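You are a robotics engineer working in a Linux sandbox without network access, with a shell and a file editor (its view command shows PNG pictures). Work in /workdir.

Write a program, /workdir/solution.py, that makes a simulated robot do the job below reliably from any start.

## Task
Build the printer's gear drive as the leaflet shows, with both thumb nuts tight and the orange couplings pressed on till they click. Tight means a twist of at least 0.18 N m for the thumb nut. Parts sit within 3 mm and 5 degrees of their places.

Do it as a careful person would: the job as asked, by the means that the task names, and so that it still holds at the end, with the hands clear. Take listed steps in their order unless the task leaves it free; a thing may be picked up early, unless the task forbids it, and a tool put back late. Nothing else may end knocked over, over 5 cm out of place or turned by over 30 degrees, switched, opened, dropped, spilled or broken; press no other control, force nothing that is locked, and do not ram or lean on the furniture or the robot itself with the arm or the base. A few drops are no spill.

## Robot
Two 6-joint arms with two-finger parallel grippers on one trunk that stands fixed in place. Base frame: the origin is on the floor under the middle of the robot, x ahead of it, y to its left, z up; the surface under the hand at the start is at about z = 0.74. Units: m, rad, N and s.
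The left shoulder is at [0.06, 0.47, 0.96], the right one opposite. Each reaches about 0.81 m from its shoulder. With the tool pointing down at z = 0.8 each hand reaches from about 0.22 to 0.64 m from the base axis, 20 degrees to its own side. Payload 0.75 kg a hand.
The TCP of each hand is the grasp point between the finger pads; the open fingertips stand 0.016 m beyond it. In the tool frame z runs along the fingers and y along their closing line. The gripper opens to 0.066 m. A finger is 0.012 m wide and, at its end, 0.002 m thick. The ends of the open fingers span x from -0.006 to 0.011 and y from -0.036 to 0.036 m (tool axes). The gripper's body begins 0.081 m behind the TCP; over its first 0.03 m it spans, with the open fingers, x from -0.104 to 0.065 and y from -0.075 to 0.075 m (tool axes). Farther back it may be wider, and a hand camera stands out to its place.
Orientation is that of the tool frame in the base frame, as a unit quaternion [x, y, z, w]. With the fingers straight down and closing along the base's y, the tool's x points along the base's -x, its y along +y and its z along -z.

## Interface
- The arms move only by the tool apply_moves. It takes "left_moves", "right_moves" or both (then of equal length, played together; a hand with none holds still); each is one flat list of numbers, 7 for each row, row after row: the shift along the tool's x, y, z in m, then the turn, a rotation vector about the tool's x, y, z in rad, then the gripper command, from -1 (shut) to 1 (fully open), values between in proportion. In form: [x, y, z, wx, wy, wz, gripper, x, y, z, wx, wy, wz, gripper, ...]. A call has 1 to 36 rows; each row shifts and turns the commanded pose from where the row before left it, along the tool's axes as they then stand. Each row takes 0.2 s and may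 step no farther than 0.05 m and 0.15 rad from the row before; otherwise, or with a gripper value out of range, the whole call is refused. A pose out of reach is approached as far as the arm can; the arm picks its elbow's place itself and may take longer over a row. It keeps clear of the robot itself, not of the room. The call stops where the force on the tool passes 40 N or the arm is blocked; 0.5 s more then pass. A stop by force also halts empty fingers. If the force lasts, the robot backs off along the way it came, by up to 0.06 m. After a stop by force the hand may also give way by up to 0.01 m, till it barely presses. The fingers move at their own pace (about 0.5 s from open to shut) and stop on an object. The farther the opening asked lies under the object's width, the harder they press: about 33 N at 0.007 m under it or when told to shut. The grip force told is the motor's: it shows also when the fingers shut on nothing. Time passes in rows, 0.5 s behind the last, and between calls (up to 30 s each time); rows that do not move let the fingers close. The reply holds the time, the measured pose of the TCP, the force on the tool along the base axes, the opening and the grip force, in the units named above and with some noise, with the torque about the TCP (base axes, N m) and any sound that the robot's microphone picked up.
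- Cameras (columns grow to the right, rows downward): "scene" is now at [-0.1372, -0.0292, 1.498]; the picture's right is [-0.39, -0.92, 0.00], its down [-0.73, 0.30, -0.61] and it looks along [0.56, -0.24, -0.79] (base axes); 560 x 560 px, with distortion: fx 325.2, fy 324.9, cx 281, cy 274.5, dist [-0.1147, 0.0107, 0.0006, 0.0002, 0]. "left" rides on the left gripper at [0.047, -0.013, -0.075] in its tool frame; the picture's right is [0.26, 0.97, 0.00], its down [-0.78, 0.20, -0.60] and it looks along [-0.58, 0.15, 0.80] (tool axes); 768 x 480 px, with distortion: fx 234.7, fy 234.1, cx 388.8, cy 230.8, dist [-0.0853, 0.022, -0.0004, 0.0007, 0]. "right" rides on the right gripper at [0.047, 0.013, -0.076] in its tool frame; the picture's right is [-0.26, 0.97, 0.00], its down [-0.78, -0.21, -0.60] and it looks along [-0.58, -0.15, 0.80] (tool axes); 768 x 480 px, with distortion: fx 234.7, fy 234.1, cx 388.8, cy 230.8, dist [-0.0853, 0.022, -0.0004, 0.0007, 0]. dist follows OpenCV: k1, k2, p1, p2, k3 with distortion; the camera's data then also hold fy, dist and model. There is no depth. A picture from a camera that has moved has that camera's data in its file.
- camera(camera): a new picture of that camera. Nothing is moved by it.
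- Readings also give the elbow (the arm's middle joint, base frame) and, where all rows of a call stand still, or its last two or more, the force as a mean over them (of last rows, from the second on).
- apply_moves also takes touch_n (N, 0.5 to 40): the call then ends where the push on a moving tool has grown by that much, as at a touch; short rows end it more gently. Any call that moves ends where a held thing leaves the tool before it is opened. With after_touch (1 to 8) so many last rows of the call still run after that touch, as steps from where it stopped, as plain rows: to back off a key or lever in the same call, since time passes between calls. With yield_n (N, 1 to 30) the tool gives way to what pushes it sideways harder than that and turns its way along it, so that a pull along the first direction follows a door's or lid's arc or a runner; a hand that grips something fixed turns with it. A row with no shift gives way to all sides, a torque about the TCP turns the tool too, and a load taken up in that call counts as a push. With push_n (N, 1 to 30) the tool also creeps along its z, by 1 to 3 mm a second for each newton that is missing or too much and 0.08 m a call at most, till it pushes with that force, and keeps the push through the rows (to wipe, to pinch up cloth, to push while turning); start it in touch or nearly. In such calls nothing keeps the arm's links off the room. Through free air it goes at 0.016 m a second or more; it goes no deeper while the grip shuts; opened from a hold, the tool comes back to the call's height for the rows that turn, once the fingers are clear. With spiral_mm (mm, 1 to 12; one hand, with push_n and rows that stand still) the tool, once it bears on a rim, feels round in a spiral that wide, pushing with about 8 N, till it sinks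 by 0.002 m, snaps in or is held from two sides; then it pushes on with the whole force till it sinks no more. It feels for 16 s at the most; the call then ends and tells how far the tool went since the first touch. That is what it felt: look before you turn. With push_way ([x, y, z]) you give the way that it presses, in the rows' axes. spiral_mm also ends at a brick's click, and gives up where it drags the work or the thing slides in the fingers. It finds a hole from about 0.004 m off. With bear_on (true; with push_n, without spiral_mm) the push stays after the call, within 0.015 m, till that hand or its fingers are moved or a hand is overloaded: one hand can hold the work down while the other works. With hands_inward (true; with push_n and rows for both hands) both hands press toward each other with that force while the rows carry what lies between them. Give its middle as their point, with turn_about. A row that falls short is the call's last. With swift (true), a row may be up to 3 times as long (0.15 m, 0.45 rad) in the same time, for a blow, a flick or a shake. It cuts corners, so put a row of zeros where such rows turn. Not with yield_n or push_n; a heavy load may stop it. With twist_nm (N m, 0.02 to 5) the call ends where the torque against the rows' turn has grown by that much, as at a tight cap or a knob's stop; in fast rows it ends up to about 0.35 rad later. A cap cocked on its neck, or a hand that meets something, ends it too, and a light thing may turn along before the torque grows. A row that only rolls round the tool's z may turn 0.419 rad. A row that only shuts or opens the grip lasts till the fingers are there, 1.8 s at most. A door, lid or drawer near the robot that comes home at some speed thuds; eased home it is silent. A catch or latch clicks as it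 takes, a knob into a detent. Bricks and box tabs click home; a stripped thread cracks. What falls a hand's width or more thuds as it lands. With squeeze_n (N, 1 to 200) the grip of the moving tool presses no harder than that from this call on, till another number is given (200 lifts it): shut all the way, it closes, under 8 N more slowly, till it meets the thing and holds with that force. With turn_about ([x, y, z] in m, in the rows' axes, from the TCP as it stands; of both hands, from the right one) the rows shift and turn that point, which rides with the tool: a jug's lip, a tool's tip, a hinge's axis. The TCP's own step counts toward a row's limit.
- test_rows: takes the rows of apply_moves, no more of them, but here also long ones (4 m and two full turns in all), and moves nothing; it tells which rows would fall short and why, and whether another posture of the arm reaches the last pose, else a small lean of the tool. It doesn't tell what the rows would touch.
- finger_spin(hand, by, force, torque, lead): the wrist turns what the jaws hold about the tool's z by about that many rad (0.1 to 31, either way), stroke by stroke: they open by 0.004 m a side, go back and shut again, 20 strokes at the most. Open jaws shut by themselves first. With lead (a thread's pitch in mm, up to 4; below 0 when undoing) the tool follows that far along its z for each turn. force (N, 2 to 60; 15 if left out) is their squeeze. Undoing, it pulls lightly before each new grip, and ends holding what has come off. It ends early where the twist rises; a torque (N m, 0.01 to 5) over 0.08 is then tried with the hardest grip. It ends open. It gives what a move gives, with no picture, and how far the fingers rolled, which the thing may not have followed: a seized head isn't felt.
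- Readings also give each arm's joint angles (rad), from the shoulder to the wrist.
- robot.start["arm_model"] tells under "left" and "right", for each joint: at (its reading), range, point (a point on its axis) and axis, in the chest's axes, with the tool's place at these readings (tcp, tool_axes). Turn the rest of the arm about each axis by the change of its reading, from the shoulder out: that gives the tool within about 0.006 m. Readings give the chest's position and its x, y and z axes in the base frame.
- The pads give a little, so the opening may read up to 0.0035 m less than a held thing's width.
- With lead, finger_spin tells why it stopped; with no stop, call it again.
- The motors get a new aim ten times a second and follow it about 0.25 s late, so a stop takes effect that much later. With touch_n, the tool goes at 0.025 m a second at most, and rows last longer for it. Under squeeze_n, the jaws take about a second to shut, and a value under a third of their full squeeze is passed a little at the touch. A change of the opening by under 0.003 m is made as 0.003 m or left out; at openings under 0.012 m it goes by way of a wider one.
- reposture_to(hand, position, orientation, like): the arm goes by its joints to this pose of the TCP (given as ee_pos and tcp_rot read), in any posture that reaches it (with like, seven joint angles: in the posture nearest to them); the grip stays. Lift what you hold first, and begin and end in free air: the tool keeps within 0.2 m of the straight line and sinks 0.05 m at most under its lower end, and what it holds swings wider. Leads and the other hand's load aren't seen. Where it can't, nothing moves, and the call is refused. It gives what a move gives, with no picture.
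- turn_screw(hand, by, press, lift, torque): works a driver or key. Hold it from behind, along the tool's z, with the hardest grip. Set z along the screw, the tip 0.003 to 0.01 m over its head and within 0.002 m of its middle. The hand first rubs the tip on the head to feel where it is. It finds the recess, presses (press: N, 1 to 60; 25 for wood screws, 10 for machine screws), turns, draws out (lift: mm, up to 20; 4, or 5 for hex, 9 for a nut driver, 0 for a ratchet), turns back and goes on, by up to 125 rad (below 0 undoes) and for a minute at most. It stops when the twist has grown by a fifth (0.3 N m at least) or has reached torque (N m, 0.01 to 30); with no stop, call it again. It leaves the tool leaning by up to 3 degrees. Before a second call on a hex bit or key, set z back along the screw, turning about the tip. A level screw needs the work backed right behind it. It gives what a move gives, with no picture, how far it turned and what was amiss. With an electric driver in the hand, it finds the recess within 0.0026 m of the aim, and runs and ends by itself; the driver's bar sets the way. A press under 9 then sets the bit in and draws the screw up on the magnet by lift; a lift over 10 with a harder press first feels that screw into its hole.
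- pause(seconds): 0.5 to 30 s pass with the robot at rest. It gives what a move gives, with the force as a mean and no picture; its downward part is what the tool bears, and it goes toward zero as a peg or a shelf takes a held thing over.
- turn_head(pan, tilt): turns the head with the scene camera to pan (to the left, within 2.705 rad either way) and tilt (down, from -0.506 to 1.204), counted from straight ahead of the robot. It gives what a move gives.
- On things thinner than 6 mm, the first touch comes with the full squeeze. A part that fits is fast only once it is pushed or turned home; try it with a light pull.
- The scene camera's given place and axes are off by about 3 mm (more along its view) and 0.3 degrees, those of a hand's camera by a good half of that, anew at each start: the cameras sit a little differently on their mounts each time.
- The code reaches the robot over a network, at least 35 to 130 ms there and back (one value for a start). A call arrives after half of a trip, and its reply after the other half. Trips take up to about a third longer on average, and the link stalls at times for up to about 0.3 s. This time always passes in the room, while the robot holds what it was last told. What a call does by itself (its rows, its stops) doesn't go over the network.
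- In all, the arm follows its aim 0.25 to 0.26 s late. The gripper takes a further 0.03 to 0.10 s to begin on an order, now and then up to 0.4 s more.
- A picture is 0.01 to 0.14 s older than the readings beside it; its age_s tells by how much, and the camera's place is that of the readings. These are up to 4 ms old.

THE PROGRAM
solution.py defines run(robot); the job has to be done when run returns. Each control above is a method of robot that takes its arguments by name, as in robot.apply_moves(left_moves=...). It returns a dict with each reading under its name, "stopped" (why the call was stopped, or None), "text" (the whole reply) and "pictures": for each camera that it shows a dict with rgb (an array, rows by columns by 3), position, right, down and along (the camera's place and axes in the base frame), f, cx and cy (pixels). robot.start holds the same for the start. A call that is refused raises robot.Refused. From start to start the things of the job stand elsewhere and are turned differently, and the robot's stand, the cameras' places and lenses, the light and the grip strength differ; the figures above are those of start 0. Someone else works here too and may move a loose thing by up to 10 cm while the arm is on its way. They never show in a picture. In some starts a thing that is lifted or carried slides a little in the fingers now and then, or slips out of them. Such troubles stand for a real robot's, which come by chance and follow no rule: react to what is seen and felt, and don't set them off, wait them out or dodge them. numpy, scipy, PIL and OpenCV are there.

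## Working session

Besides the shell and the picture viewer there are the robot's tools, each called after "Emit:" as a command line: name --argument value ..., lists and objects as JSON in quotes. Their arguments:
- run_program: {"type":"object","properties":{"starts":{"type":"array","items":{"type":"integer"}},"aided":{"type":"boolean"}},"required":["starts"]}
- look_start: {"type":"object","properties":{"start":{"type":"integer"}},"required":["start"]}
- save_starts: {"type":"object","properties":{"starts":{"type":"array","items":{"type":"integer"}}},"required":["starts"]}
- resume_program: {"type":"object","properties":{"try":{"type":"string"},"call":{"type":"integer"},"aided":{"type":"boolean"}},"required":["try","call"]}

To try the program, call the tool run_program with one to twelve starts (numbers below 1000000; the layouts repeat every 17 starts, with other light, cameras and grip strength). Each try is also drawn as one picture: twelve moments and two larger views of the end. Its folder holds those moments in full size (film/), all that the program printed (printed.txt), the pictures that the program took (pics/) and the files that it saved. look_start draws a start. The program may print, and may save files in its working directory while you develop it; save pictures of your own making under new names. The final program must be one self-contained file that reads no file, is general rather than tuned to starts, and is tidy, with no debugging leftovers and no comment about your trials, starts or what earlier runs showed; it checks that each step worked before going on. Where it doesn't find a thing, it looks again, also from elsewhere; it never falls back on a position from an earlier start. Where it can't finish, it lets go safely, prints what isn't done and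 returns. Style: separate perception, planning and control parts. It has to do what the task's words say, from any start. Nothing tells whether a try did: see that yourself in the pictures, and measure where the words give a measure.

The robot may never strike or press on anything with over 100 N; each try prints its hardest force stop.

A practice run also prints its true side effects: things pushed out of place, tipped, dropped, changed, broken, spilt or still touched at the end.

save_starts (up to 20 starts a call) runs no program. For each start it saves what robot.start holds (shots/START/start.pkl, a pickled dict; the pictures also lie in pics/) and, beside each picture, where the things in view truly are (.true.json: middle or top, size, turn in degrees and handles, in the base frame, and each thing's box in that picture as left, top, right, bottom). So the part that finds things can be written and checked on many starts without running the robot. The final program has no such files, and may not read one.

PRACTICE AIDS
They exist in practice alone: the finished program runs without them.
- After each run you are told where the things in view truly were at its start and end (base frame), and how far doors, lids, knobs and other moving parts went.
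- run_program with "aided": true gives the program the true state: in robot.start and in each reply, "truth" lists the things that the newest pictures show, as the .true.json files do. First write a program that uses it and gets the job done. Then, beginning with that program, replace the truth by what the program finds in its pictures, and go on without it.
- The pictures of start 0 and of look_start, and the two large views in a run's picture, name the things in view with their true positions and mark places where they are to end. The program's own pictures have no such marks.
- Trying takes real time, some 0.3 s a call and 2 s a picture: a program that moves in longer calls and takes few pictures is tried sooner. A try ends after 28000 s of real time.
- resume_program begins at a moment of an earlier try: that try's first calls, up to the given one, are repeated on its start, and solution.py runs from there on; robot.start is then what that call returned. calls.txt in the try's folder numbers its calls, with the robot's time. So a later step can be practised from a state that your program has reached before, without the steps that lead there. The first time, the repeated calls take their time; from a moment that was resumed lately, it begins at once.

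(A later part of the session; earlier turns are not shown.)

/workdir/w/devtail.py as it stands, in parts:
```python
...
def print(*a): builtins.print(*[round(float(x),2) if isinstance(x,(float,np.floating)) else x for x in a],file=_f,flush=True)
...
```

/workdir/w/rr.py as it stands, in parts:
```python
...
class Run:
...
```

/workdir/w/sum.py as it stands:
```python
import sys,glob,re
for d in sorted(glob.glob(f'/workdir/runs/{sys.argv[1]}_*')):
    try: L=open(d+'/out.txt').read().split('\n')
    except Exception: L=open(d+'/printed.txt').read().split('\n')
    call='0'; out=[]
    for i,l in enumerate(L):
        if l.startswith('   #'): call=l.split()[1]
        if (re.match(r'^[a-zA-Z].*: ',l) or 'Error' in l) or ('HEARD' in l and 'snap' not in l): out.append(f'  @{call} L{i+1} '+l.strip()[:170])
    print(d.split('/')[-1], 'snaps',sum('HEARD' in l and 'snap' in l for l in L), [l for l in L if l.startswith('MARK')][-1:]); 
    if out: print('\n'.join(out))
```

Emit:
run_program --starts '[409,315,501,502,503,504,505,506,507,508,509,510]'

```text
start 409: the program ran to its end; ended at 1056 s after 854 calls; force stops 0; side effects: none; picture: runs/030_start409/film.png
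truly, at the start (base frame, m): drive plate middle [0.534, -0.224, 0.778], turned -98.0 degrees; white double gear middle [0.42, 0.21, 0.753], turned 122.0 degrees; black drum gear middle [0.383, -0.663, 0.749], turned -95.0 degrees; yellow idler gear middle [0.511, 0.008, 0.749], turned -135.0 degrees; tall blue gear middle [0.383, -0.543, 0.753], turned 52.0 degrees; red double gear middle [0.561, -0.509, 0.753], turned -56.0 degrees; green fuser gear middle [0.304, 0.1, 0.749], turned 116.0 degrees; yellow idler gear middle [0.57, -0.412, 0.749], turned -71.0 degrees; gear cover middle [0.399, -0.227, 0.745], turned -83.0 degrees; brass spacer middle [0.46, -0.023, 0.755], turned -30.0 degrees; brass spacer middle [0.523, -0.569, 0.755], turned 36.0 degrees; thumb nut middle [0.315, -0.113, 0.747], turned -171.0 degrees; drive coupling middle [0.537, -0.056, 0.749], turned 117.0 degrees; thumb nut middle [0.292, -0.51, 0.747], turned -22.0 degrees; drive coupling middle [0.344, -0.484, 0.749], turned -129.0 degrees
truly, at the end (base frame, m): drive plate middle [0.509, -0.311, 0.778], turned -98.0 degrees; white double gear middle [0.518, -0.241, 0.789], turned 75.0 degrees; black drum gear middle [0.502, -0.272, 0.794], turned -17.0 degrees; green fuser gear middle [0.489, -0.378, 0.794], turned 66.0 degrees; yellow idler gear middle [0.528, -0.301, 0.794], turned -21.0 degrees; gear cover middle [0.509, -0.312, 0.809], turned -98.0 degrees; brass spacer middle [0.481, -0.421, 0.789], turned -69.0 degrees; brass spacer middle [0.537, -0.201, 0.789], turned 81.0 degrees; thumb nut middle [0.537, -0.201, 0.813], turned 104.0 degrees; drive coupling middle [0.489, -0.378, 0.816], turned 64.0 degrees; thumb nut middle [0.481, -0.422, 0.813], turned -56.0 degrees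; drive coupling middle [0.502, -0.273, 0.816], turned -130.0 degrees; gear chart middle [0.72, -0.628, 0.816], turned -88.0 degrees

start 315: the program ran to its end; ended at 1007 s after 800 calls; force stops 0; side effects: none; picture: runs/030_start315/film.png
truly, at the start (base frame, m): drive plate middle [0.414, -0.101, 0.778], turned -87.0 degrees; white double gear middle [0.314, 0.209, 0.753], turned 132.0 degrees; black drum gear middle [0.275, -0.465, 0.749], turned 0.0 degrees; yellow idler gear middle [0.514, 0.045, 0.749], turned 37.0 degrees; tall blue gear middle [0.507, -0.093, 0.753], turned 157.0 degrees; red double gear middle [0.259, -0.331, 0.753], turned 3.0 degrees; green fuser gear middle [0.411, 0.118, 0.749], turned 75.0 degrees; yellow idler gear middle [0.431, -0.343, 0.749], turned -157.0 degrees; gear cover middle [0.243, -0.146, 0.745], turned -83.0 degrees; brass spacer middle [0.326, 0.044, 0.755], turned 119.0 degrees; brass spacer middle [0.313, -0.393, 0.755], turned -162.0 degrees; drive coupling middle [0.329, 0.306, 0.749], turned 107.0 degrees; thumb nut middle [0.376, -0.296, 0.747], turned 180.0 degrees; drive coupling middle [0.41, -0.448, 0.749], turned 93.0 degrees; leaflet middle [0.679, -0.084, 0.873], turned -89.0 degrees
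truly, at the end (base frame, m): drive plate middle [0.368, -0.133, 0.778], turned -91.0 degrees; white double gear middle [0.368, -0.063, 0.789], turned -138.0 degrees; black drum gear middle [0.356, -0.095, 0.794], turned 50.0 degrees; yellow idler gear middle [0.387, -0.221, 0.794], turned -47.0 degrees; red double gear middle [0.382, -0.18, 0.789], turned 16.0 degrees; green fuser gear middle [0.355, -0.202, 0.794], turned 109.0 degrees; yellow idler gear middle [0.386, -0.121, 0.794], turned -127.0 degrees; gear cover middle [0.367, -0.133, 0.809], turned -91.0 degrees; brass spacer middle [0.352, -0.246, 0.789], turned -140.0 degrees; thumb nut middle [0.353, -0.246, 0.813], turned -118.0 degrees; drive coupling middle [0.355, -0.202, 0.816], turned 93.0 degrees; thumb nut middle [0.383, -0.02, 0.813], turned -101.0 degrees; drive coupling middle [0.356, -0.095, 0.816], turned 87.0 degrees; gear chart middle [0.662, -0.497, 0.816], turned -97.0 degrees

start 501: the program ran to its end; ended at 1052 s after 841 calls; force stops 0; side effects: none; picture: runs/030_start501/film.png
truly, at the start (base frame, m): drive plate middle [0.494, -0.223, 0.778], turned -100.0 degrees; white double gear middle [0.554, 0.116, 0.753], turned 89.0 degrees; black drum gear middle [0.634, -0.44, 0.749], turned -3.0 degrees; yellow idler gear middle [0.526, 0.188, 0.749], turned -47.0 degrees; tall blue gear middle [0.548, -0.47, 0.753], turned 124.0 degrees; red double gear middle [0.593, -0.587, 0.753], turned -46.0 degrees; green fuser gear middle [0.417, 0.031, 0.749], turned 152.0 degrees; yellow idler gear middle [0.56, -0.403, 0.749], turned -88.0 degrees; gear cover middle [0.328, -0.148, 0.745], turned -93.0 degrees; brass spacer middle [0.493, -0.033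, 0.755], turned 151.0 degrees; brass spacer middle [0.43, -0.425, 0.755], turned 65.0 degrees; thumb nut middle [0.311, 0.087, 0.747], turned -98.0 degrees; drive coupling middle [0.405, 0.101, 0.749], turned 11.0 degrees; thumb nut middle [0.468, -0.524, 0.747], turned -145.0 degrees; drive coupling middle [0.505, -0.622, 0.749], turned 0.0 degrees
truly, at the end (base frame, m): drive plate middle [0.471, -0.242, 0.778], turned -105.0 degrees; white double gear middle [0.489, -0.174, 0.789], turned 37.0 degrees; black drum gear middle [0.469, -0.203, 0.794], turned 17.0 degrees; tall blue gear middle [0.469, -0.253, 0.789], turned 160.0 degrees; red double gear middle [0.473, -0.292, 0.789], turned -24.0 degrees; green fuser gear middle [0.442, -0.306, 0.794], turned 123.0 degrees; gear cover middle [0.47, -0.242, 0.809], turned -105.0 degrees; brass spacer middle [0.429, -0.347, 0.789], turned 135.0 degrees; brass spacer middle [0.513, -0.136, 0.789], turned 100.0 degrees; thumb nut middle [0.429, -0.348, 0.813], turned 155.0 degrees; drive coupling middle [0.442, -0.306, 0.815], turned -75.0 degrees; thumb nut middle [0.513, -0.136, 0.813], turned -177.0 degrees; drive coupling middle [0.469, -0.203, 0.816], turned 6.0 degrees; gear chart middle [0.768, -0.575, 0.816], turned -101.0 degrees

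start 502: the program ran to its end; ended at 1054 s after 847 calls; force stops 0; side effects: none; picture: runs/030_start502/film.png
truly, at the start (base frame, m): drive plate middle [0.414, -0.101, 0.778], turned -87.0 degrees; white double gear middle [0.314, 0.209, 0.753], turned 132.0 degrees; black drum gear middle [0.275, -0.465, 0.749], turned 0.0 degrees; yellow idler gear middle [0.514, 0.045, 0.749], turned 37.0 degrees; tall blue gear middle [0.507, -0.093, 0.753], turned 157.0 degrees; red double gear middle [0.259, -0.331, 0.753], turned 3.0 degrees; green fuser gear middle [0.411, 0.118, 0.749], turned 75.0 degrees; yellow idler gear middle [0.431, -0.343, 0.749], turned -157.0 degrees; gear cover middle [0.243, -0.146, 0.745], turned -83.0 degrees; brass spacer middle [0.326, 0.044, 0.755], turned 119.0 degrees; brass spacer middle [0.313, -0.393, 0.755], turned -162.0 degrees; drive coupling middle [0.329, 0.306, 0.749], turned 107.0 degrees; thumb nut middle [0.376, -0.296, 0.747], turned 180.0 degrees; drive coupling middle [0.41, -0.448, 0.749], turned 93.0 degrees; leaflet middle [0.679, -0.084, 0.873], turned -89.0 degrees
truly, at the end (base frame, m): drive plate middle [0.369, -0.138, 0.778], turned -92.0 degrees; white double gear middle [0.37, -0.068, 0.789], turned -138.0 degrees; black drum gear middle [0.358, -0.101, 0.794], turned 46.0 degrees; yellow idler gear middle [0.387, -0.226, 0.794], turned -48.0 degrees; red double gear middle [0.382, -0.186, 0.789], turned 15.0 degrees; green fuser gear middle [0.356, -0.207, 0.794], turned 112.0 degrees; gear cover middle [0.368, -0.139, 0.809], turned -92.0 degrees; brass spacer middle [0.352, -0.25, 0.789], turned -123.0 degrees; thumb nut middle [0.352, -0.251, 0.813], turned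 -103.0 degrees; drive coupling middle [0.356, -0.207, 0.816], turned 24.0 degrees; thumb nut middle [0.385, -0.026, 0.813], turned -117.0 degrees; drive coupling middle [0.357, -0.101, 0.815], turned 87.0 degrees; gear chart middle [0.662, -0.497, 0.816], turned -97.0 degrees

start 503: the program ran to its end; ended at 1001 s after 835 calls; force stops 0; side effects: none; picture: runs/030_start503/film.png
truly, at the start (base frame, m): drive plate middle [0.557, -0.222, 0.778], turned -101.0 degrees; white double gear middle [0.481, 0.014, 0.753], turned 159.0 degrees; black drum gear middle [0.453, -0.443, 0.749], turned -44.0 degrees; yellow idler gear middle [0.333, 0.128, 0.749], turned 70.0 degrees; tall blue gear middle [0.314, -0.562, 0.753], turned 71.0 degrees; red double gear middle [0.575, -0.49, 0.753], turned 88.0 degrees; green fuser gear middle [0.337, -0.031, 0.749], turned 132.0 degrees; yellow idler gear middle [0.597, -0.585, 0.749], turned 142.0 degrees; gear cover middle [0.375, -0.222, 0.745], turned 96.0 degrees; brass spacer middle [0.508, -0.054, 0.755], turned 166.0 degrees; brass spacer middle [0.387, -0.555, 0.755], turned -71.0 degrees; thumb nut middle [0.425, 0.085, 0.747], turned 86.0 degrees; drive coupling middle [0.543, -0.009, 0.749], turned 176.0 degrees; thumb nut middle [0.322, -0.393, 0.747], turned -138.0 degrees; drive coupling middle [0.287, -0.48, 0.749], turned -146.0 degrees; leaflet middle [0.769, -0.175, 0.873], turned -90.0 degrees
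truly, at the end (base frame, m): drive plate middle [0.512, -0.324, 0.778], turned -103.0 degrees; white double gear middle [0.527, -0.256, 0.789], turned 139.0 degrees; black drum gear middle [0.508, -0.285, 0.794], turned -10.0 degrees; green fuser gear middle [0.486, -0.389, 0.794], turned 71.0 degrees; gear cover middle [0.511, -0.324, 0.809], turned -103.0 degrees; brass spacer middle [0.474, -0.431, 0.789], turned 123.0 degrees; brass spacer middle [0.549, -0.217, 0.789], turned -38.0 degrees; thumb nut middle [0.474, -0.431, 0.813], turned -25.0 degrees; drive coupling middle [0.486, -0.389, 0.816], turned 119.0 degrees; thumb nut middle [0.549, -0.217, 0.813], turned 168.0 degrees; drive coupling middle [0.508, -0.285, 0.816], turned -156.0 degrees; gear chart middle [0.756, -0.571, 0.816], turned -102.0 degrees

start 504: the program ran to its end; ended at 999 s after 849 calls; force stops 0; side effects: none; picture: runs/030_start504/film.png
truly, at the start (base frame, m): drive plate middle [0.5, -0.18, 0.778], turned -90.0 degrees; white double gear middle [0.32, 0.101, 0.753], turned -41.0 degrees; black drum gear middle [0.405, -0.616, 0.749], turned 59.0 degrees; yellow idler gear middle [0.452, -0.01, 0.749], turned 164.0 degrees; tall blue gear middle [0.394, -0.356, 0.753], turned 81.0 degrees; red double gear middle [0.499, -0.43, 0.753], turned -44.0 degrees; green fuser gear middle [0.604, -0.23, 0.749], turned -50.0 degrees; yellow idler gear middle [0.518, -0.348, 0.749], turned 77.0 degrees; gear cover middle [0.325, -0.112, 0.745], turned -77.0 degrees; brass spacer middle [0.477, 0.097, 0.755], turned -179.0 degrees; brass spacer middle [0.603, -0.363, 0.755], turned 20.0 degrees; thumb nut middle [0.474, 0.045, 0.747], turned -96.0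 degrees; drive coupling middle [0.632, -0.075, 0.749], turned -59.0 degrees; thumb nut middle [0.528, -0.511, 0.747], turned 126.0 degrees; drive coupling middle [0.299, -0.41, 0.749], turned 85.0 degrees
truly, at the end (base frame, m): drive plate middle [0.464, -0.24, 0.778], turned -89.0 degrees; white double gear middle [0.463, -0.17, 0.789], turned -67.0 degrees; black drum gear middle [0.451, -0.203, 0.794], turned 118.0 degrees; green fuser gear middle [0.454, -0.31, 0.794], turned -61.0 degrees; gear cover middle [0.463, -0.24, 0.809], turned -89.0 degrees; brass spacer middle [0.453, -0.353, 0.789], turned 175.0 degrees; thumb nut middle [0.453, -0.354, 0.813], turned 174.0 degrees; drive coupling middle [0.454, -0.31, 0.815], turned -113.0 degrees; thumb nut middle [0.475, -0.127, 0.813], turned 104.0 degrees; drive coupling middle [0.451, -0.203, 0.815], turned 71.0 degrees; gear chart middle [0.714, -0.588, 0.816], turned -105.0 degrees

start 505: the program ran to its end; ended at 1052 s after 889 calls; force stops 0; side effects: none; picture: runs/030_start505/film.png
truly, at the start (base frame, m): drive plate middle [0.496, -0.106, 0.778], turned -92.0 degrees; white double gear middle [0.61, 0.16, 0.753], turned 120.0 degrees; black drum gear middle [0.544, -0.352, 0.749], turned -138.0 degrees; yellow idler gear middle [0.348, 0.218, 0.749], turned -104.0 degrees; tall blue gear middle [0.622, -0.305, 0.753], turned 8.0 degrees; red double gear middle [0.456, -0.289, 0.753], turned 103.0 degrees; green fuser gear middle [0.362, 0.114, 0.749], turned -15.0 degrees; yellow idler gear middle [0.444, -0.454, 0.749], turned 77.0 degrees; gear cover middle [0.34, -0.119, 0.745], turned -82.0 degrees; brass spacer middle [0.494, 0.07, 0.755],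 turned -50.0 degrees; brass spacer middle [0.428, -0.352, 0.755], turned -54.0 degrees; thumb nut middle [0.596, 0.037, 0.747], turned -158.0 degrees; drive coupling middle [0.434, 0.122, 0.749], turned 10.0 degrees; thumb nut middle [0.412, -0.553, 0.747], turned 169.0 degrees; drive coupling middle [0.337, -0.37, 0.749], turned -157.0 degrees
truly, at the end (base frame, m): drive plate middle [0.468, -0.224, 0.778], turned -94.0 degrees; white double gear middle [0.472, -0.154, 0.789], turned 78.0 degrees; black drum gear middle [0.458, -0.186, 0.794], turned -107.0 degrees; green fuser gear middle [0.452, -0.292, 0.794], turned -65.0 degrees; gear cover middle [0.467, -0.225, 0.809], turned -94.0 degrees; brass spacer middle [0.448, -0.336, 0.789], turned -98.0 degrees; brass spacer middle [0.488, -0.112, 0.789], turned -15.0 degrees; thumb nut middle [0.447, -0.336, 0.813], turned 89.0 degrees; drive coupling middle [0.452, -0.292, 0.816], turned -66.0 degrees; thumb nut middle [0.488, -0.112, 0.813], turned 155.0 degrees; drive coupling middle [0.458, -0.186, 0.815], turned 180.0 degrees; gear chart middle [0.718, -0.588, 0.816], turned -117.0 degrees

start 506: the program ran to its end; ended at 915 s after 722 calls; force stops 0; side effects: none; picture: runs/030_start506/film.png
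truly, at the start (base frame, m): drive plate middle [0.499, -0.271, 0.778], turned 90.0 degrees; white double gear middle [0.299, 0.098, 0.753], turned -46.0 degrees; black drum gear middle [0.39, -0.59, 0.749], turned 161.0 degrees; yellow idler gear middle [0.411, 0.186, 0.749], turned -158.0 degrees; tall blue gear middle [0.38, -0.311, 0.753], turned -34.0 degrees; red double gear middle [0.276, -0.391, 0.753], turned 149.0 degrees; green fuser gear middle [0.377, -0.115, 0.749], turned 112.0 degrees; yellow idler gear middle [0.505, -0.479, 0.749], turned -144.0 degrees; gear cover middle [0.257, -0.197, 0.745], turned -85.0 degrees; brass spacer middle [0.348, 0.194, 0.755], turned -17.0 degrees; brass spacer middle [0.323, -0.318, 0.755], turned 53.0 degrees; thumb nut middle [0.375, -0.251, 0.747], turned 124.0 degrees; drive coupling middle [0.364, 0.035, 0.749], turned 178.0 degrees; thumb nut middle [0.471, -0.536, 0.747], turned -164.0 degrees; drive coupling middle [0.474, -0.588, 0.749], turned -10.0 degrees; leaflet middle [0.727, -0.2, 0.873], turned -88.0 degrees
truly, at the end (base frame, m): drive plate middle [0.495, -0.271, 0.778], turned 90.0 degrees; white double gear middle [0.496, -0.341, 0.789], turned -58.0 degrees; yellow idler gear middle [0.475, -0.183, 0.794], turned 111.0 degrees; tall blue gear middle [0.494, -0.26, 0.789], turned -32.0 degrees; red double gear middle [0.481, -0.224, 0.789], turned 149.0 degrees; green fuser gear middle [0.507, -0.202, 0.794], turned 73.0 degrees; yellow idler gear middle [0.478, -0.283, 0.794], turned -93.0 degrees; gear cover middle [0.496, -0.271, 0.809], turned 90.0 degrees; thumb nut middle [0.509, -0.158, 0.813], turned 65.0 degrees; drive coupling middle [0.508, -0.308, 0.816], turned 118.0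 degrees; thumb nut middle [0.482, -0.384, 0.813], turned -149.0 degrees; drive coupling middle [0.507, -0.202, 0.815], turned 7.0 degrees; leaflet middle [0.727, -0.2, 0.873], turned -88.0 degrees; gear chart middle [0.754, -0.617, 0.816], turned -102.0 degrees

start 507: the program ran to its end; ended at 997 s after 826 calls; force stops 0; side effects: none; picture: runs/030_start507/film.png
truly, at the start (base frame, m): drive plate middle [0.502, -0.209, 0.778], turned -95.0 degrees; white double gear middle [0.498, 0.17, 0.753], turned 35.0 degrees; black drum gear middle [0.461, -0.483, 0.749], turned -109.0 degrees; yellow idler gear middle [0.567, 0.035, 0.749], turned -171.0 degrees; tall blue gear middle [0.546, -0.43, 0.753], turned 108.0 degrees; red double gear middle [0.473, -0.394, 0.753], turned 145.0 degrees; green fuser gear middle [0.316, 0.133, 0.749], turned -174.0 degrees; yellow idler gear middle [0.607, -0.46, 0.749], turned -158.0 degrees; gear cover middle [0.364, -0.209, 0.745], turned 83.0 degrees; brass spacer middle [0.496, 0.013, 0.755], turned -36.0 degrees; brass spacer middle [0.62, -0.167, 0.755], turned -83.0 degrees; thumb nut middle [0.405, 0.094, 0.747], turned -38.0 degrees; drive coupling middle [0.273, 0.059, 0.749], turned -70.0 degrees; thumb nut middle [0.584, -0.376, 0.747], turned 21.0 degrees; drive coupling middle [0.409, -0.569, 0.749], turned -55.0 degrees
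truly, at the end (base frame, m): drive plate middle [0.479, -0.264, 0.778], turned -96.0 degrees; white double gear middle [0.485, -0.194, 0.789], turned -13.0 degrees; black drum gear middle [0.47, -0.225, 0.794], turned -65.0 degrees; green fuser gear middle [0.461, -0.331, 0.794], turned 118.0 degrees; gear cover middle [0.478, -0.264, 0.809], turned -96.0 degrees; brass spacer middle [0.502, -0.153, 0.789], turned -43.0 degrees; thumb nut middle [0.454, -0.375, 0.813], turned -137.0 degrees; drive coupling middle [0.47, -0.226, 0.816], turned -144.0 degrees; thumb nut middle [0.503, -0.153, 0.813], turned -19.0 degrees; drive coupling middle [0.461, -0.332, 0.816], turned -46.0 degrees

start 508: the program ran to its end; ended at 943 s after 810 calls; force stops 0; side effects: none; picture: runs/030_start508/film.png
truly, at the start (base frame, m): drive plate middle [0.5, -0.13, 0.778], turned -90.0 degrees; white double gear middle [0.371, 0.082, 0.753], turned 176.0 degrees; black drum gear middle [0.379, -0.41, 0.749], turned 40.0 degrees; yellow idler gear middle [0.489, 0.192, 0.749], turned -142.0 degrees; tall blue gear middle [0.302, -0.339, 0.753], turned 143.0 degrees; red double gear middle [0.323, -0.543, 0.753], turned 163.0 degrees; green fuser gear middle [0.609, -0.081, 0.749], turned 68.0 degrees; yellow idler gear middle [0.442, -0.294, 0.749], turned -7.0 degrees; gear cover middle [0.341, -0.135, 0.745], turned -80.0 degrees; brass spacer middle [0.364, 0.298, 0.755], turned -12.0 degrees; brass spacer middle [0.58, -0.419, 0.755], turned 50.0 degrees; thumb nut middle [0.553, 0.082, 0.747], turned 32.0 degrees; drive coupling middle [0.403, 0.165, 0.749], turned 102.0 degrees; thumb nut middle [0.556, -0.503, 0.747], turned -70.0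 degrees; drive coupling middle [0.533, -0.306, 0.749], turned 78.0 degrees
truly, at the end (base frame, m): drive plate middle [0.477, -0.233, 0.778], turned -92.0 degrees; white double gear middle [0.48, -0.163, 0.789], turned 145.0 degrees; black drum gear middle [0.466, -0.195, 0.794], turned 72.0 degrees; green fuser gear middle [0.463, -0.301, 0.794], turned 33.0 degrees; gear cover middle [0.477, -0.232, 0.809], turned -92.0 degrees; brass spacer middle [0.459, -0.345, 0.789], turned 38.0 degrees; brass spacer middle [0.495, -0.121, 0.789], turned 61.0 degrees; thumb nut middle [0.553, 0.082, 0.747], turned 32.0 degrees; drive coupling middle [0.403, 0.165, 0.749], turned 102.0 degrees; thumb nut middle [0.557, -0.502, 0.747], turned -86.0 degrees; drive coupling middle [0.59, -0.32, 0.749], turned 25.0 degrees; gear chart middle [0.731, -0.537, 0.816], turned -87.0 degrees

start 509: the program ran to its end; ended at 998 s after 838 calls; force stops 0; side effects: none; picture: runs/030_start509/film.png
truly, at the start (base frame, m): drive plate middle [0.522, -0.229, 0.778], turned -61.0 degrees; white double gear middle [0.438, 0.142, 0.753], turned -145.0 degrees; black drum gear middle [0.604, -0.485, 0.749], turned 81.0 degrees; yellow idler gear middle [0.467, -0.005, 0.749], turned -146.0 degrees; tall blue gear middle [0.525, -0.573, 0.753], turned -50.0 degrees; red double gear middle [0.525, -0.454, 0.753], turned -10.0 degrees; green fuser gear middle [0.544, -0.009, 0.749], turned 28.0 degrees; yellow idler gear middle [0.437, -0.606, 0.749], turned -143.0 degrees; gear cover middle [0.328, -0.172, 0.745], turned -81.0 degrees; brass spacer middle [0.535, 0.045, 0.755], turned 2.0 degrees; brass spacer middle [0.528, -0.395, 0.755],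 turned -143.0 degrees; thumb nut middle [0.403, 0.03, 0.747], turned 100.0 degrees; drive coupling middle [0.291, 0.217, 0.749], turned 67.0 degrees; thumb nut middle [0.423, -0.471, 0.747], turned 102.0 degrees; drive coupling middle [0.331, -0.36, 0.749], turned -98.0 degrees
truly, at the end (base frame, m): drive plate middle [0.521, -0.23, 0.778], turned -61.0 degrees; white double gear middle [0.487, -0.169, 0.789], turned -159.0 degrees; black drum gear middle [0.492, -0.203, 0.794], turned 88.0 degrees; red double gear middle [0.557, -0.265, 0.789], turned 31.0 degrees; green fuser gear middle [0.544, -0.296, 0.794], turned 8.0 degrees; gear cover middle [0.521, -0.23, 0.809], turned -62.0 degrees; thumb nut middle [0.564, -0.336, 0.813], turned 43.0 degrees; drive coupling middle [0.544, -0.296, 0.816], turned 8.0 degrees; thumb nut middle [0.479, -0.125, 0.813], turned 107.0 degrees; drive coupling middle [0.493, -0.203, 0.815], turned -91.0 degrees; gear chart middle [0.764, -0.565, 0.816], turned -107.0 degrees

start 510: the program ran to its end; ended at 961 s after 807 calls; force stops 0; side effects: none; picture: runs/030_start510/film.png
truly, at the start (base frame, m): drive plate middle [0.464, -0.285, 0.778], turned -78.0 degrees; white double gear middle [0.297, 0.155, 0.753], turned -144.0 degrees; black drum gear middle [0.294, -0.563, 0.749], turned 157.0 degrees; yellow idler gear middle [0.449, 0.1, 0.749], turned 86.0 degrees; tall blue gear middle [0.392, -0.651, 0.753], turned 91.0 degrees; red double gear middle [0.586, -0.49, 0.753], turned 102.0 degrees; green fuser gear middle [0.501, -0.059, 0.749], turned -156.0 degrees; yellow idler gear middle [0.462, -0.459, 0.749], turned 85.0 degrees; gear cover middle [0.325, -0.264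, 0.745], turned -87.0 degrees; brass spacer middle [0.49, 0.092, 0.755], turned 125.0 degrees; brass spacer middle [0.329, -0.068, 0.755], turned 129.0 degrees; thumb nut middle [0.339, 0.086, 0.747], turned -6.0 degrees; drive coupling middle [0.416, -0.111, 0.749], turned 46.0 degrees; thumb nut middle [0.244, -0.285, 0.747], turned 0.0 degrees; drive coupling middle [0.269, -0.625, 0.749], turned -152.0 degrees
truly, at the end (base frame, m): drive plate middle [0.463, -0.283, 0.778], turned -78.0 degrees; white double gear middle [0.447, -0.215, 0.789], turned -44.0 degrees; black drum gear middle [0.443, -0.249, 0.794], turned -120.0 degrees; green fuser gear middle [0.467, -0.353, 0.794], turned 172.0 degrees; gear cover middle [0.462, -0.283, 0.809], turned -78.0 degrees; brass spacer middle [0.474, -0.396, 0.789], turned 57.0 degrees; brass spacer middle [0.451, -0.17, 0.789], turned 113.0 degrees; thumb nut middle [0.475, -0.396, 0.813], turned -85.0 degrees; drive coupling middle [0.443, -0.249, 0.815], turned -28.0 degrees; thumb nut middle [0.451, -0.17, 0.813], turned 180.0 degrees; drive coupling middle [0.467, -0.353, 0.815], turned -102.0 degrees; gear chart middle [0.746, -0.611, 0.816], turned -97.0 degrees; leaflet middle [0.735, -0.213, 0.873], turned -91.0 degrees
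```

```bash
cd /workdir; python3 w/sum.py 030; grep -n -E "^left thumb nut" runs/030_start508/out.txt | head -1; awk '/^left thumb nut/{f=1} f' runs/030_start508/out.txt | grep -v "^   # " | cut -c1-200 | head -70
```

```text
030_start315 snaps 2 ['MARK 800']
030_start409 snaps 2 ['MARK 854']
  @51 L32 bringing the plate within reach: the yellow gear is not where it was seen
030_start501 snaps 2 ['MARK 841']
  @751 L558 coupling of the green gear: the orange coupling has slid in the fingers
030_start502 snaps 2 ['MARK 847']
  @367 L271 green gear: the green gear has slid in the fingers
030_start503 snaps 2 ['MARK 835']
030_start504 snaps 2 ['MARK 849']
030_start505 snaps 2 ['MARK 889']
030_start506 snaps 2 ['MARK 722']
030_start507 snaps 2 ['MARK 826']
030_start508 snaps 0 ['MARK 810']
  @559 L412 left thumb nut: the thumb nut has slid in the fingers
  @609 L439 left thumb nut: the fingers shut to 6 mm, which does not fit the thumb nut
  @655 L465 left thumb nut: the fingers shut to 6 mm, which does not fit the thumb nut
  @703 L491 left thumb nut: the fingers shut to 6 mm, which does not fit the thumb nut
  @751 L517 left thumb nut: the fingers shut to 6 mm, which does not fit the thumb nut
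  @799 L543 left thumb nut: the fingers shut to 6 mm, which does not fit the thumb nut
  @799 L545 Stopped: left thumb nut failed 6 times. Not done: left thumb nut; right thumb nut; coupling of the black gear; coupling of the green gear.
030_start509 snaps 2 ['MARK 838']
  @737 L582 coupling of the green gear: the orange coupling is not where it was seen
030_start510 snaps 2 ['MARK 807']
  @166 L122 red gear: the red gear is not where it was seen
402:left thumb nut 594.5
left thumb nut 594.5
 pick right thumb nut [ 554.73 -503.92] -4.01 0.0 29.48 594.5
   locate 1 64 64 24 24 0.86 1.38 [0.89 0.03] [-0.66  0.3 ] [ 0.02 -0.04 -0.03]
   at [-0.24  0.21  0.65  2.69  1.02  3.54] [ 5.9 -1.1 -6.4]
   shut 24.6
   held [ 4.21  0.06 20.74] 32 33 [ 2.04 -0.49 21.1 ] 24 24 [ 2.04 -0.33 21.1 ]
   hold 7 24 [-0.28 -0.73  0.01] 24.6
left thumb nut: the thumb nut has slid in the fingers
TROUBLE 610.4
   put [ 558.9  -503.85] [-0.02 -0.6  -0.98] [-10.8   1.    3.4] 24.6
   plate 176 177 [-2.32 -1.47 -0.08 -1.97  3.61 15.71]
   plate 117 131 [-0.54  0.19  0.11 -8.22 -2.07 -2.02]
layout [ 474.86 -233.08] -92.22 cover None 4 parts, least weight 0.44 mat [ 0.24 -0.73  0.72  0.47]
left thumb nut 674.7
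   plate 188 260 [ 0.24  0.42 -0.12 -1.73 -2.57  3.15]
   at [-0.24 -0.63  0.13  2.52  2.35 -2.75] [12.9  9.7 -4.8]
   shut 5.1
left thumb nut: the fingers shut to 6 mm, which does not fit the thumb nut
TROUBLE 684.1
   plate 178 180 [ 1.41 -1.12 -0.08 -3.39  2.28 15.7 ]
   plate 119 139 [-0.37  0.11 -0.22 -7.44 -2.2  -1.72]
layout [ 474.93 -232.99] -92.2 cover None 4 parts, least weight 0.33 mat [ 0.24 -0.73  0.72  0.47]
left thumb nut 736.1
   plate 189 269 [ 0.27  0.39 -0.16 -1.93 -2.41  2.38]
   at [ 1.32  1.49  2.25  3.56 -4.18  5.27] [20.6 14.8 -3.9]
   shut 5.1
left thumb nut: the fingers shut to 6 mm, which does not fit the thumb nut
TROUBLE 746.5
   plate 176 177 [-1.33 -1.7  -0.34  0.03  6.56 17.15]
   plate 115 125 [-0.88  0.25 -0.06 -9.6  -1.18 -2.78]
layout [ 474.65 -233.72] -92.18 cover None 4 parts, least weight 0.34 mat [ 0.24 -0.73  0.72  0.47]
left thumb nut 800.4
   plate 190 276 [ 0.41  0.15 -0.22 -1.07 -3.09  2.15]
   at [-1.69 -1.24 -2.89 -4.2   5.4  -1.51] [-9.8 -6.8 -1.8]
   shut 5.1
left thumb nut: the fingers shut to 6 mm, which does not fit the thumb nut
TROUBLE 811.0
   plate 174 179 [-2.1  -1.83 -0.23 -2.99  3.   15.74]
   plate 118 155 [ -0.48   0.57  -0.01 -10.04  -2.31  -1.61]
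layout [ 474.87 -233.34] -92.19 cover None 4 parts, least weight 0.41 mat [ 0.24 -0.73  0.72  0.47]
left thumb nut 864.3
   plate 200 280 [ 0.19  0.19  0.16 -2.99 -2.24  2.61]
   at [-0.85 -0.93  0.03 -6.83  0.48  3.15] [14.8 11.5 -5.6]
   shut 5.1
left thumb nut: the fingers shut to 6 mm, which does not fit the thumb nut
TROUBLE 874.9
   plate 174 180 [ 2.06 -1.59 -0.13 -1.34  4.39 16.98]
   plate 117 138 [-0.5   0.35 -0.38 -2.91 -1.95 -2.01]
layout [ 474.68 -233.49] -92.14 cover None 4 parts, least weight 0.35 mat [ 0.24 -0.73  0.72  0.47]
left thumb nut 927.4
   plate 191 270 [ 0.39  0.16  0.21 -3.11 -2.18  2.11]
   at [-0.05  0.68  0.87 -1.15 -1.72 -1.96] [19.5 15.7 -3.8]
   shut 5.1
left thumb nut: the fingers shut to 6 mm, which does not fit the thumb nut
TROUBLE 937.2
Stopped: left thumb nut failed 6 times. Not done: left thumb nut; right thumb nut; coupling of the black gear; coupling of the green gear.
MARK 810
```

```bash
cd /workdir; cat src/50_parts.py; sed -n 410,432p runs/030_start508/out.txt; cat w/t6.py
```

```text
# ---- the round parts

def tint_distance(tint, other, spread=TINT_SPREAD):
    return np.linalg.norm((tint - np.asarray(other)) / spread, axis=-1)


def stack_solids(kind, pose):
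    return [transform(pose, np.vstack([circle(12) * 1.04 * radius + UP * z for z in (low, top)]))
            for radius, low, top in kind.stack]


def behind_stack(stack, eye, points):
    """Which of the sight lines from the eye through the points meet one of the cylinders."""
    rays = points - eye
    met = np.zeros(len(points), bool)
    for radius, low, top in stack:
        first, last = (eye[:2] + rays[:, :2] * ((z - eye[2]) / rays[:, 2])[:, None] for z in (top, low))
        run = last - first
        share = np.clip(-(first * run).sum(axis=1) / ((run * run).sum(axis=1) + 1e-12), 0, 1)
        met |= np.linalg.norm(first + share[:, None] * run, axis=1) < radius
    return met


def stack_outline(stack, pose):
    """The outline of stacked cylinders against their background, seen from the camera's origin."""
    eye = inverse(pose)[:3, 3]
    points, tangents, outward = [], [], []
    for radius, low, top in stack:
        ring = circle(int(24 + radius / MM * 2))
        for z in (low, top):
            points.append(ring * radius + UP * z)
            tangents.append(np.cross(UP, ring))
            outward.append(ring)
        if np.hypot(*eye[:2]) > radius:
            for side in (-1, 1):
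                angle = np.arctan2(eye[1], eye[0]) + side * np.arccos(radius / np.hypot(*eye[:2]))
                heights = np.arange(low + MM, top, 2 * MM)[:, None]
                outward.append(np.tile([np.cos(angle), np.sin(angle), 0], (len(heights), 1)))
                points.append(outward[-1] * radius + UP * heights)
                tangents.append(np.tile(UP, (len(heights), 1)))
    points, tangents, outward = (np.vstack(rows) for rows in (points, tangents, outward))
    free = ~behind_stack(stack, eye, points + 0.1 * MM * outward)
    return points[free], tangents[free], outward[free]


def bore_outline(kind):
    ring = circle(24)
    return ring * BORE_RADIUS + UP * kind.height, np.cross(UP, ring), -ring


STANDING = spread_information([30 * MM, 30 * MM, 0.01 * MM], 1e-4)


def fit_silhouette(view, image, kind, guess, reaches, mask=None):
    """Fits a standing part to an image that is high where it is, and then to the picture's own edges."""
    def outline(pose):
        return stack_outline(kind.stack, pose)

    rough = fit_outline(view, image, outline, guess, STANDING, reaches, 0.2, mask, 1.0)
    return fit_outline(view, view.smooth, outline, rough.pose, STANDING, (2, 2), 8, mask, 0.5, guess)


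def fit_bore(view, kind, guess, reaches):
    return fit_outline(view, view.smooth.sum(axis=2), lambda pose: bore_outline(kind), guess, STANDING,
                       reaches, 12, swell=1.0)


def fit_bush(view, guess):
    """A nut that is roughly known, by the rim of its brass bush."""
    ring = circle(24)
    outline = ring * BUSH_RADIUS + UP * NUT.height, np.cross(UP, ring), ring
    return fit_outline(view, -view.tint[..., 1], lambda pose: outline, guess, STANDING, (16, 8, 3, 2), 0.15, swell=1.0)


def fit_held(view, kind, guess):
    """A part between the fingers, by what shows against any background: its bore, or else its colour."""
    if kind.has_bore:
        return fit_bore(view, kind, guess, (3, 2, 2))
    return fit_outline(view, view.tint[..., 0] - view.tint[..., 1], lambda pose: stack_outline(kind.stack, pose),
                       guess, STANDING, (3, 2, 2), 0.3, swell=1.0)


@dataclass(eq=False)
class Part:
    """A round part that stands on the mat."""
    kind: Kind
    place: np.ndarray
    weight: float = 0.0

    @property
    def pose(self):
        return level_pose(*self.place, TABLE_Z)


def match_blob(view, kind, pixels, inside):
    """Puts a part where its outline covers a blob best. Gives its place and the share of overlap."""
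    eye = view.pose[:3, 3]
    ground = view.on_level(pixels, TABLE_Z)
    middle = view.on_level(pixels[inside].mean(axis=0), TABLE_Z + kind.height / 3)[0]
    place = np.r_[middle[:2], TABLE_Z]
    for _ in range(3):
        covered = behind_stack(kind.stack, eye - place, ground - place)
        if not covered.any():
            return place[:2], 0.0
        place = place + ground[inside].mean(axis=0) - ground[covered].mean(axis=0)
    return place[:2], (covered & inside).sum() / (covered | inside).sum()


def sight_parts(view, solids):
    """The parts that stand free on the mat in a picture. What lies behind the solids is left out."""
    hidden = view.hidden | view.mask_of(solids)
    edge = ndimage.binary_dilation(hidden, border_value=1)
    labels, _ = ndimage.label(ndimage.binary_fill_holes((view.off_mat > 0.6) & ~hidden))
    parts = []
    for number, window in enumerate(ndimage.find_objects(labels), 1):
        size = max(side.stop - side.start for side in window)
        if not 6 <= size <= 220:
            continue
        window = tuple(slice(max(side.start - size // 3, 0), side.stop + size // 3, 1 + size // 40) for side in window)
        blob, seen = labels[window] == number, ~hidden[window]
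        core = ndimage.binary_erosion(blob, iterations=1 + (size > 20))
        if not core.any() or (blob & edge[window]).sum() > 0.4 * np.sqrt(blob.sum()):
            continue
        rows, columns = np.indices(blob.shape)
        pixels = (np.dstack([columns, rows]) * window[0].step + [window[1].start, window[0].start])[seen]
        sight = view.on_level(pixels[blob[seen]].mean(axis=0), TABLE_Z)[0] - view.pose[:3, 3]
        if np.hypot(*sight[:2]) > -1.8 * sight[2]:
            continue
        tint = np.median(view.tint[window][core], axis=0)
        blob = ndimage.binary_fill_holes(blob & (view.tint[window][..., :2] @ tint[:2] > 0.4 * tint[:2] @ tint[:2]))
        options = []
        for kind in KINDS:
            strangeness = tint_distance(tint, kind.tint)
            if strangeness < 4.5 and blob[seen].any():
                place, overlap = match_blob(view, kind, pixels, blob[seen])
                options.append(Part(kind, place, overlap - 0.5 - 0.012 * strangeness ** 2))
        best = max(options, key=lambda part: part.weight, default=None)
        if best and best.weight > 0:
            best.weight *= min(1.0, 0.25 / np.linalg.norm(sight)) ** 2
            parts.append(best)
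    return parts


def merge_sightings(sightings):
    """One part for each place where some were seen, of the kind that most of the weight speaks for."""
    parts, rest = [], sorted(sightings, key=lambda part: -part.weight)
    while rest:
        group = [part for part in rest if np.linalg.norm(part.place - rest[0].place) < 16 * MM]
        rest = [part for part in rest if part not in group]
        kind = max(KINDS, key=lambda kind: sum(part.weight for part in group if part.kind is kind))
        places, weights = zip(*[(part.place, part.weight) for part in group if part.kind is kind])
        parts.append(Part(kind, np.average(places, axis=0, weights=weights), sum(weights)))
    return sorted(parts, key=lambda part: -part.weight)


def likeness(view, kind):
    """From 0 to 1 for each pixel: how well its colour suits that kind of part, in light or shade."""
    return np.clip(1.6 - 0.4 * tint_distance(view.tint, kind.tint, TINT_SPREAD * (1.2, 1.2, 1.8)), 0, 1) * view.off_mat


def search_by_colour(views, kind, solids, allowed):
    """Looks for a part that does not stand free, as a patch of its colour and size in the allowed cells."""
    layers = np.array([from_above(view, likeness(view, kind), TABLE_Z + kind.waist, view.mask_of(solids))
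                       for view in views])
    count = np.isfinite(layers).sum(axis=0)
    evidence = np.nansum(layers, axis=0) / np.maximum(count, 2)
    reach = int(kind.radius / GRID_STEP) + 6
    distance = np.hypot(*np.mgrid[-reach:reach + 1, -reach:reach + 1]) * GRID_STEP - kind.radius
    inside, ring = distance < -MM, (distance > 6 * MM) & (distance < 16 * MM)
    scores = cv2.filter2D(evidence, -1, inside / inside.sum() - ring / ring.sum(), borderType=cv2.BORDER_CONSTANT)
    cell = np.unravel_index((scores * allowed).argmax(), scores.shape)
    print('   search', kind.name, GRID[cell] / MM, scores[cell])  # dev
    return Part(kind, GRID[cell].copy()) if scores[cell] * allowed[cell] > 0.42 else None


def locate_part(view, part, solids):
    """The exact place of a part in a close picture, or None if it doesn't stand about where it is thought to."""
    kind = part.kind
    near = [seen.place for seen in sight_parts(view, solids)
            if seen.kind is kind and np.linalg.norm(seen.place - part.place) < 20 * MM]
    guess, mask = level_pose(*(near[0] if near else part.place), TABLE_Z), view.mask_of(solids)
    image = view.off_mat if near else likeness(view, kind)
    fit = fit_silhouette(view, image, kind, inverse(view.pose) @ guess, (12, 6, 3, 2), mask)
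    place = (view.pose @ fit.pose)[:2, 3]
    body = view.silhouette(stack_solids(kind, fit.pose)) & ~view.hidden & ~mask
    if fit.inliers < 12 or not body.any() or np.linalg.norm(place - guess[:2, 3]) > 10 * MM:
        return None
    filled, tint = view.off_mat[body].mean(), np.median(view.tint[body], axis=0)
    top = fit_bore(view, kind, fit.pose, (3, 2, 2)) if kind.has_bore else fit
    print('   locate', len(near), fit.inliers, fit.expected, top.inliers, top.expected, filled, tint_distance(tint, kind.tint), (guess[:2, 3] - part.place) / MM, (place - guess[:2, 3]) / MM, (top.pose - fit.pose)[:3, 3] / MM)  # dev
    upright = top.support > 0.6 and np.linalg.norm((top.pose - fit.pose)[:3, 3]) < 2.5 * MM
    return place if upright and filled > 0.65 and tint_distance(tint, kind.tint) < 4.5 else None


def seat_is_filled(view, plate, seat):
    """Whether a part is on its pin: by its colour, or by its rim if it is as pale as the plate. None if unseen."""
    kind, pose = seat.kind, plate @ seat.pose
    if kind is WHITE:
        radii, z = kind.radius + np.arange(-5, 2) * MM, kind.stack[0][2]
    else:
        radii, z = np.array([(kind.grip_width / 2 + BORE_RADIUS + MM) / 2]), kind.height
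    pixels = view.pixels_of(transform(pose, circle(60)[:, None] * radii[:, None] + UP * z))
    in_sight = ~view.blocked(pixels).any(axis=1)
    if in_sight.mean() < 0.4:
        return None
    tints = view.sample(view.tint, pixels[in_sight])
    if kind is WHITE:
        return np.median(np.ptp(tints[..., 2], axis=1)) > 0.18
    tint = np.median(tints, axis=(0, 1))
    return tint_distance(tint, kind.tint) < tint_distance(tint, METAL_TINT)


def seen_bare(views, part):
    """Whether some picture shows the bare mat where the part stood."""
    points = transform(part.pose, circle(6) * 0.6 * part.kind.radius + UP * 4 * MM)
    for view in views:
        pixels = view.pixels_of(points)
        if not view.blocked(pixels).any() and view.sample(view.off_mat, pixels).mean() < 0.3:
            return True
    return False


def mat_is_bare(view, points, solids):
    """Whether a picture shows nothing but the mat, and the solids, at these points."""
    pixels = view.pixels_of(points)
    covered = view.sample(view.off_mat, pixels[~view.blocked(pixels, view.mask_of(solids, 4))]) > 0.6
    print('   bare', len(pixels), len(covered), covered.sum())  # dev
    return covered.sum() < 6


def bare_cells(views, solids):
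    """For each cell of the grid: in how many pictures it is seen, and whether any shows the bare mat there."""
    layers = np.array([from_above(view, view.off_mat, TABLE_Z, view.mask_of(solids, 4)) for view in views])
    return np.isfinite(layers).sum(axis=0), (layers < 0.5).any(axis=0)


def mat_extent(views, solids):
    """The least and the greatest x and y of the mat. It begins at the table's front edge."""
    count, bare = bare_cells(views, solids)
    rows, columns = (np.flatnonzero(bare.sum(axis=axis) > 0.4 * np.maximum((count > 0).sum(axis=axis), 40))
                     for axis in (1, 0))
    if not rows.size or not columns.size:
        raise Trouble("the mat is not in sight")
    return GRID[rows[[0, -1]], columns[[0, -1]]]


def foreign_cells(views, solids):
    """The cells of the grid where something stands that is neither the mat nor one of the solids."""
    count, bare = bare_cells(views, solids)
    return ndimage.binary_opening((count >= 2) & ~bare, np.ones((5, 5)))
   # 559
   hold 7 24 [-0.28 -0.73  0.01] 24.6
left thumb nut: the thumb nut has slid in the fingers
TROUBLE 610.4
   put [ 558.9  -503.85] [-0.02 -0.6  -0.98] [-10.8   1.    3.4] 24.6
   # 576
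   # 578
   # 580
   # 582
   # 584
   # 587
   # 589
   # 591
   # 593
   # 595
   # 597
   # 599
   # 601
   # 603
   # 605
   # 607
   plate 176 177 [-2.32 -1.47 -0.08 -1.97  3.61 15.71]
   plate 117 131 [-0.54  0.19  0.11 -8.22 -2.07 -2.02]
from rr import *
def crop(r,c,x0=250,x1=520,y0=150,y1=400,z=2):
    im=cv2.imread(r.files[c])[y0:y1,x0:x1]; im=cv2.resize(im,None,fx=z,fy=z,interpolation=cv2.INTER_CUBIC); cv2.putText(im,f'{r.n}:{c}',(4,18),0,.6,(0,0,255),2); return im
if __name__=='__main__':
    ims=[]
    for a in sys.argv[2:]:
        n,cs=a.split(':'); r=Run(n)
        ims+=[crop(r,int(c)) for c in cs.split(',')]
    k=3; ims+=[ims[0]*0]*(-len(ims)%k)
    cv2.imwrite(sys.argv[1],np.vstack([np.hstack(ims[i:i+k]) for i in range(0,len(ims),k)]))
```

```bash
cd /workdir; sed -n 433,440p runs/030_start508/out.txt; cd w; python3 - <<'E'
from rr import *
r=Run('030_start508'); print([c for c in r.files if 600<c<665])
E
```

```text
layout [ 474.86 -233.08] -92.22 cover None 4 parts, least weight 0.44 mat [ 0.24 -0.73  0.72  0.47]
left thumb nut 674.7
   # 609
   plate 188 260 [ 0.24  0.42 -0.12 -1.73 -2.57  3.15]
   at [-0.24 -0.63  0.13  2.52  2.35 -2.75] [12.9  9.7 -4.8]
   shut 5.1
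left thumb nut: the fingers shut to 6 mm, which does not fit the thumb nut
TROUBLE 684.1
[655, 653, 651, 649, 647, 645, 643, 641, 639, 637, 635, 633, 630, 628, 626, 624, 622, 609, 607, 605, 603, 601]
```

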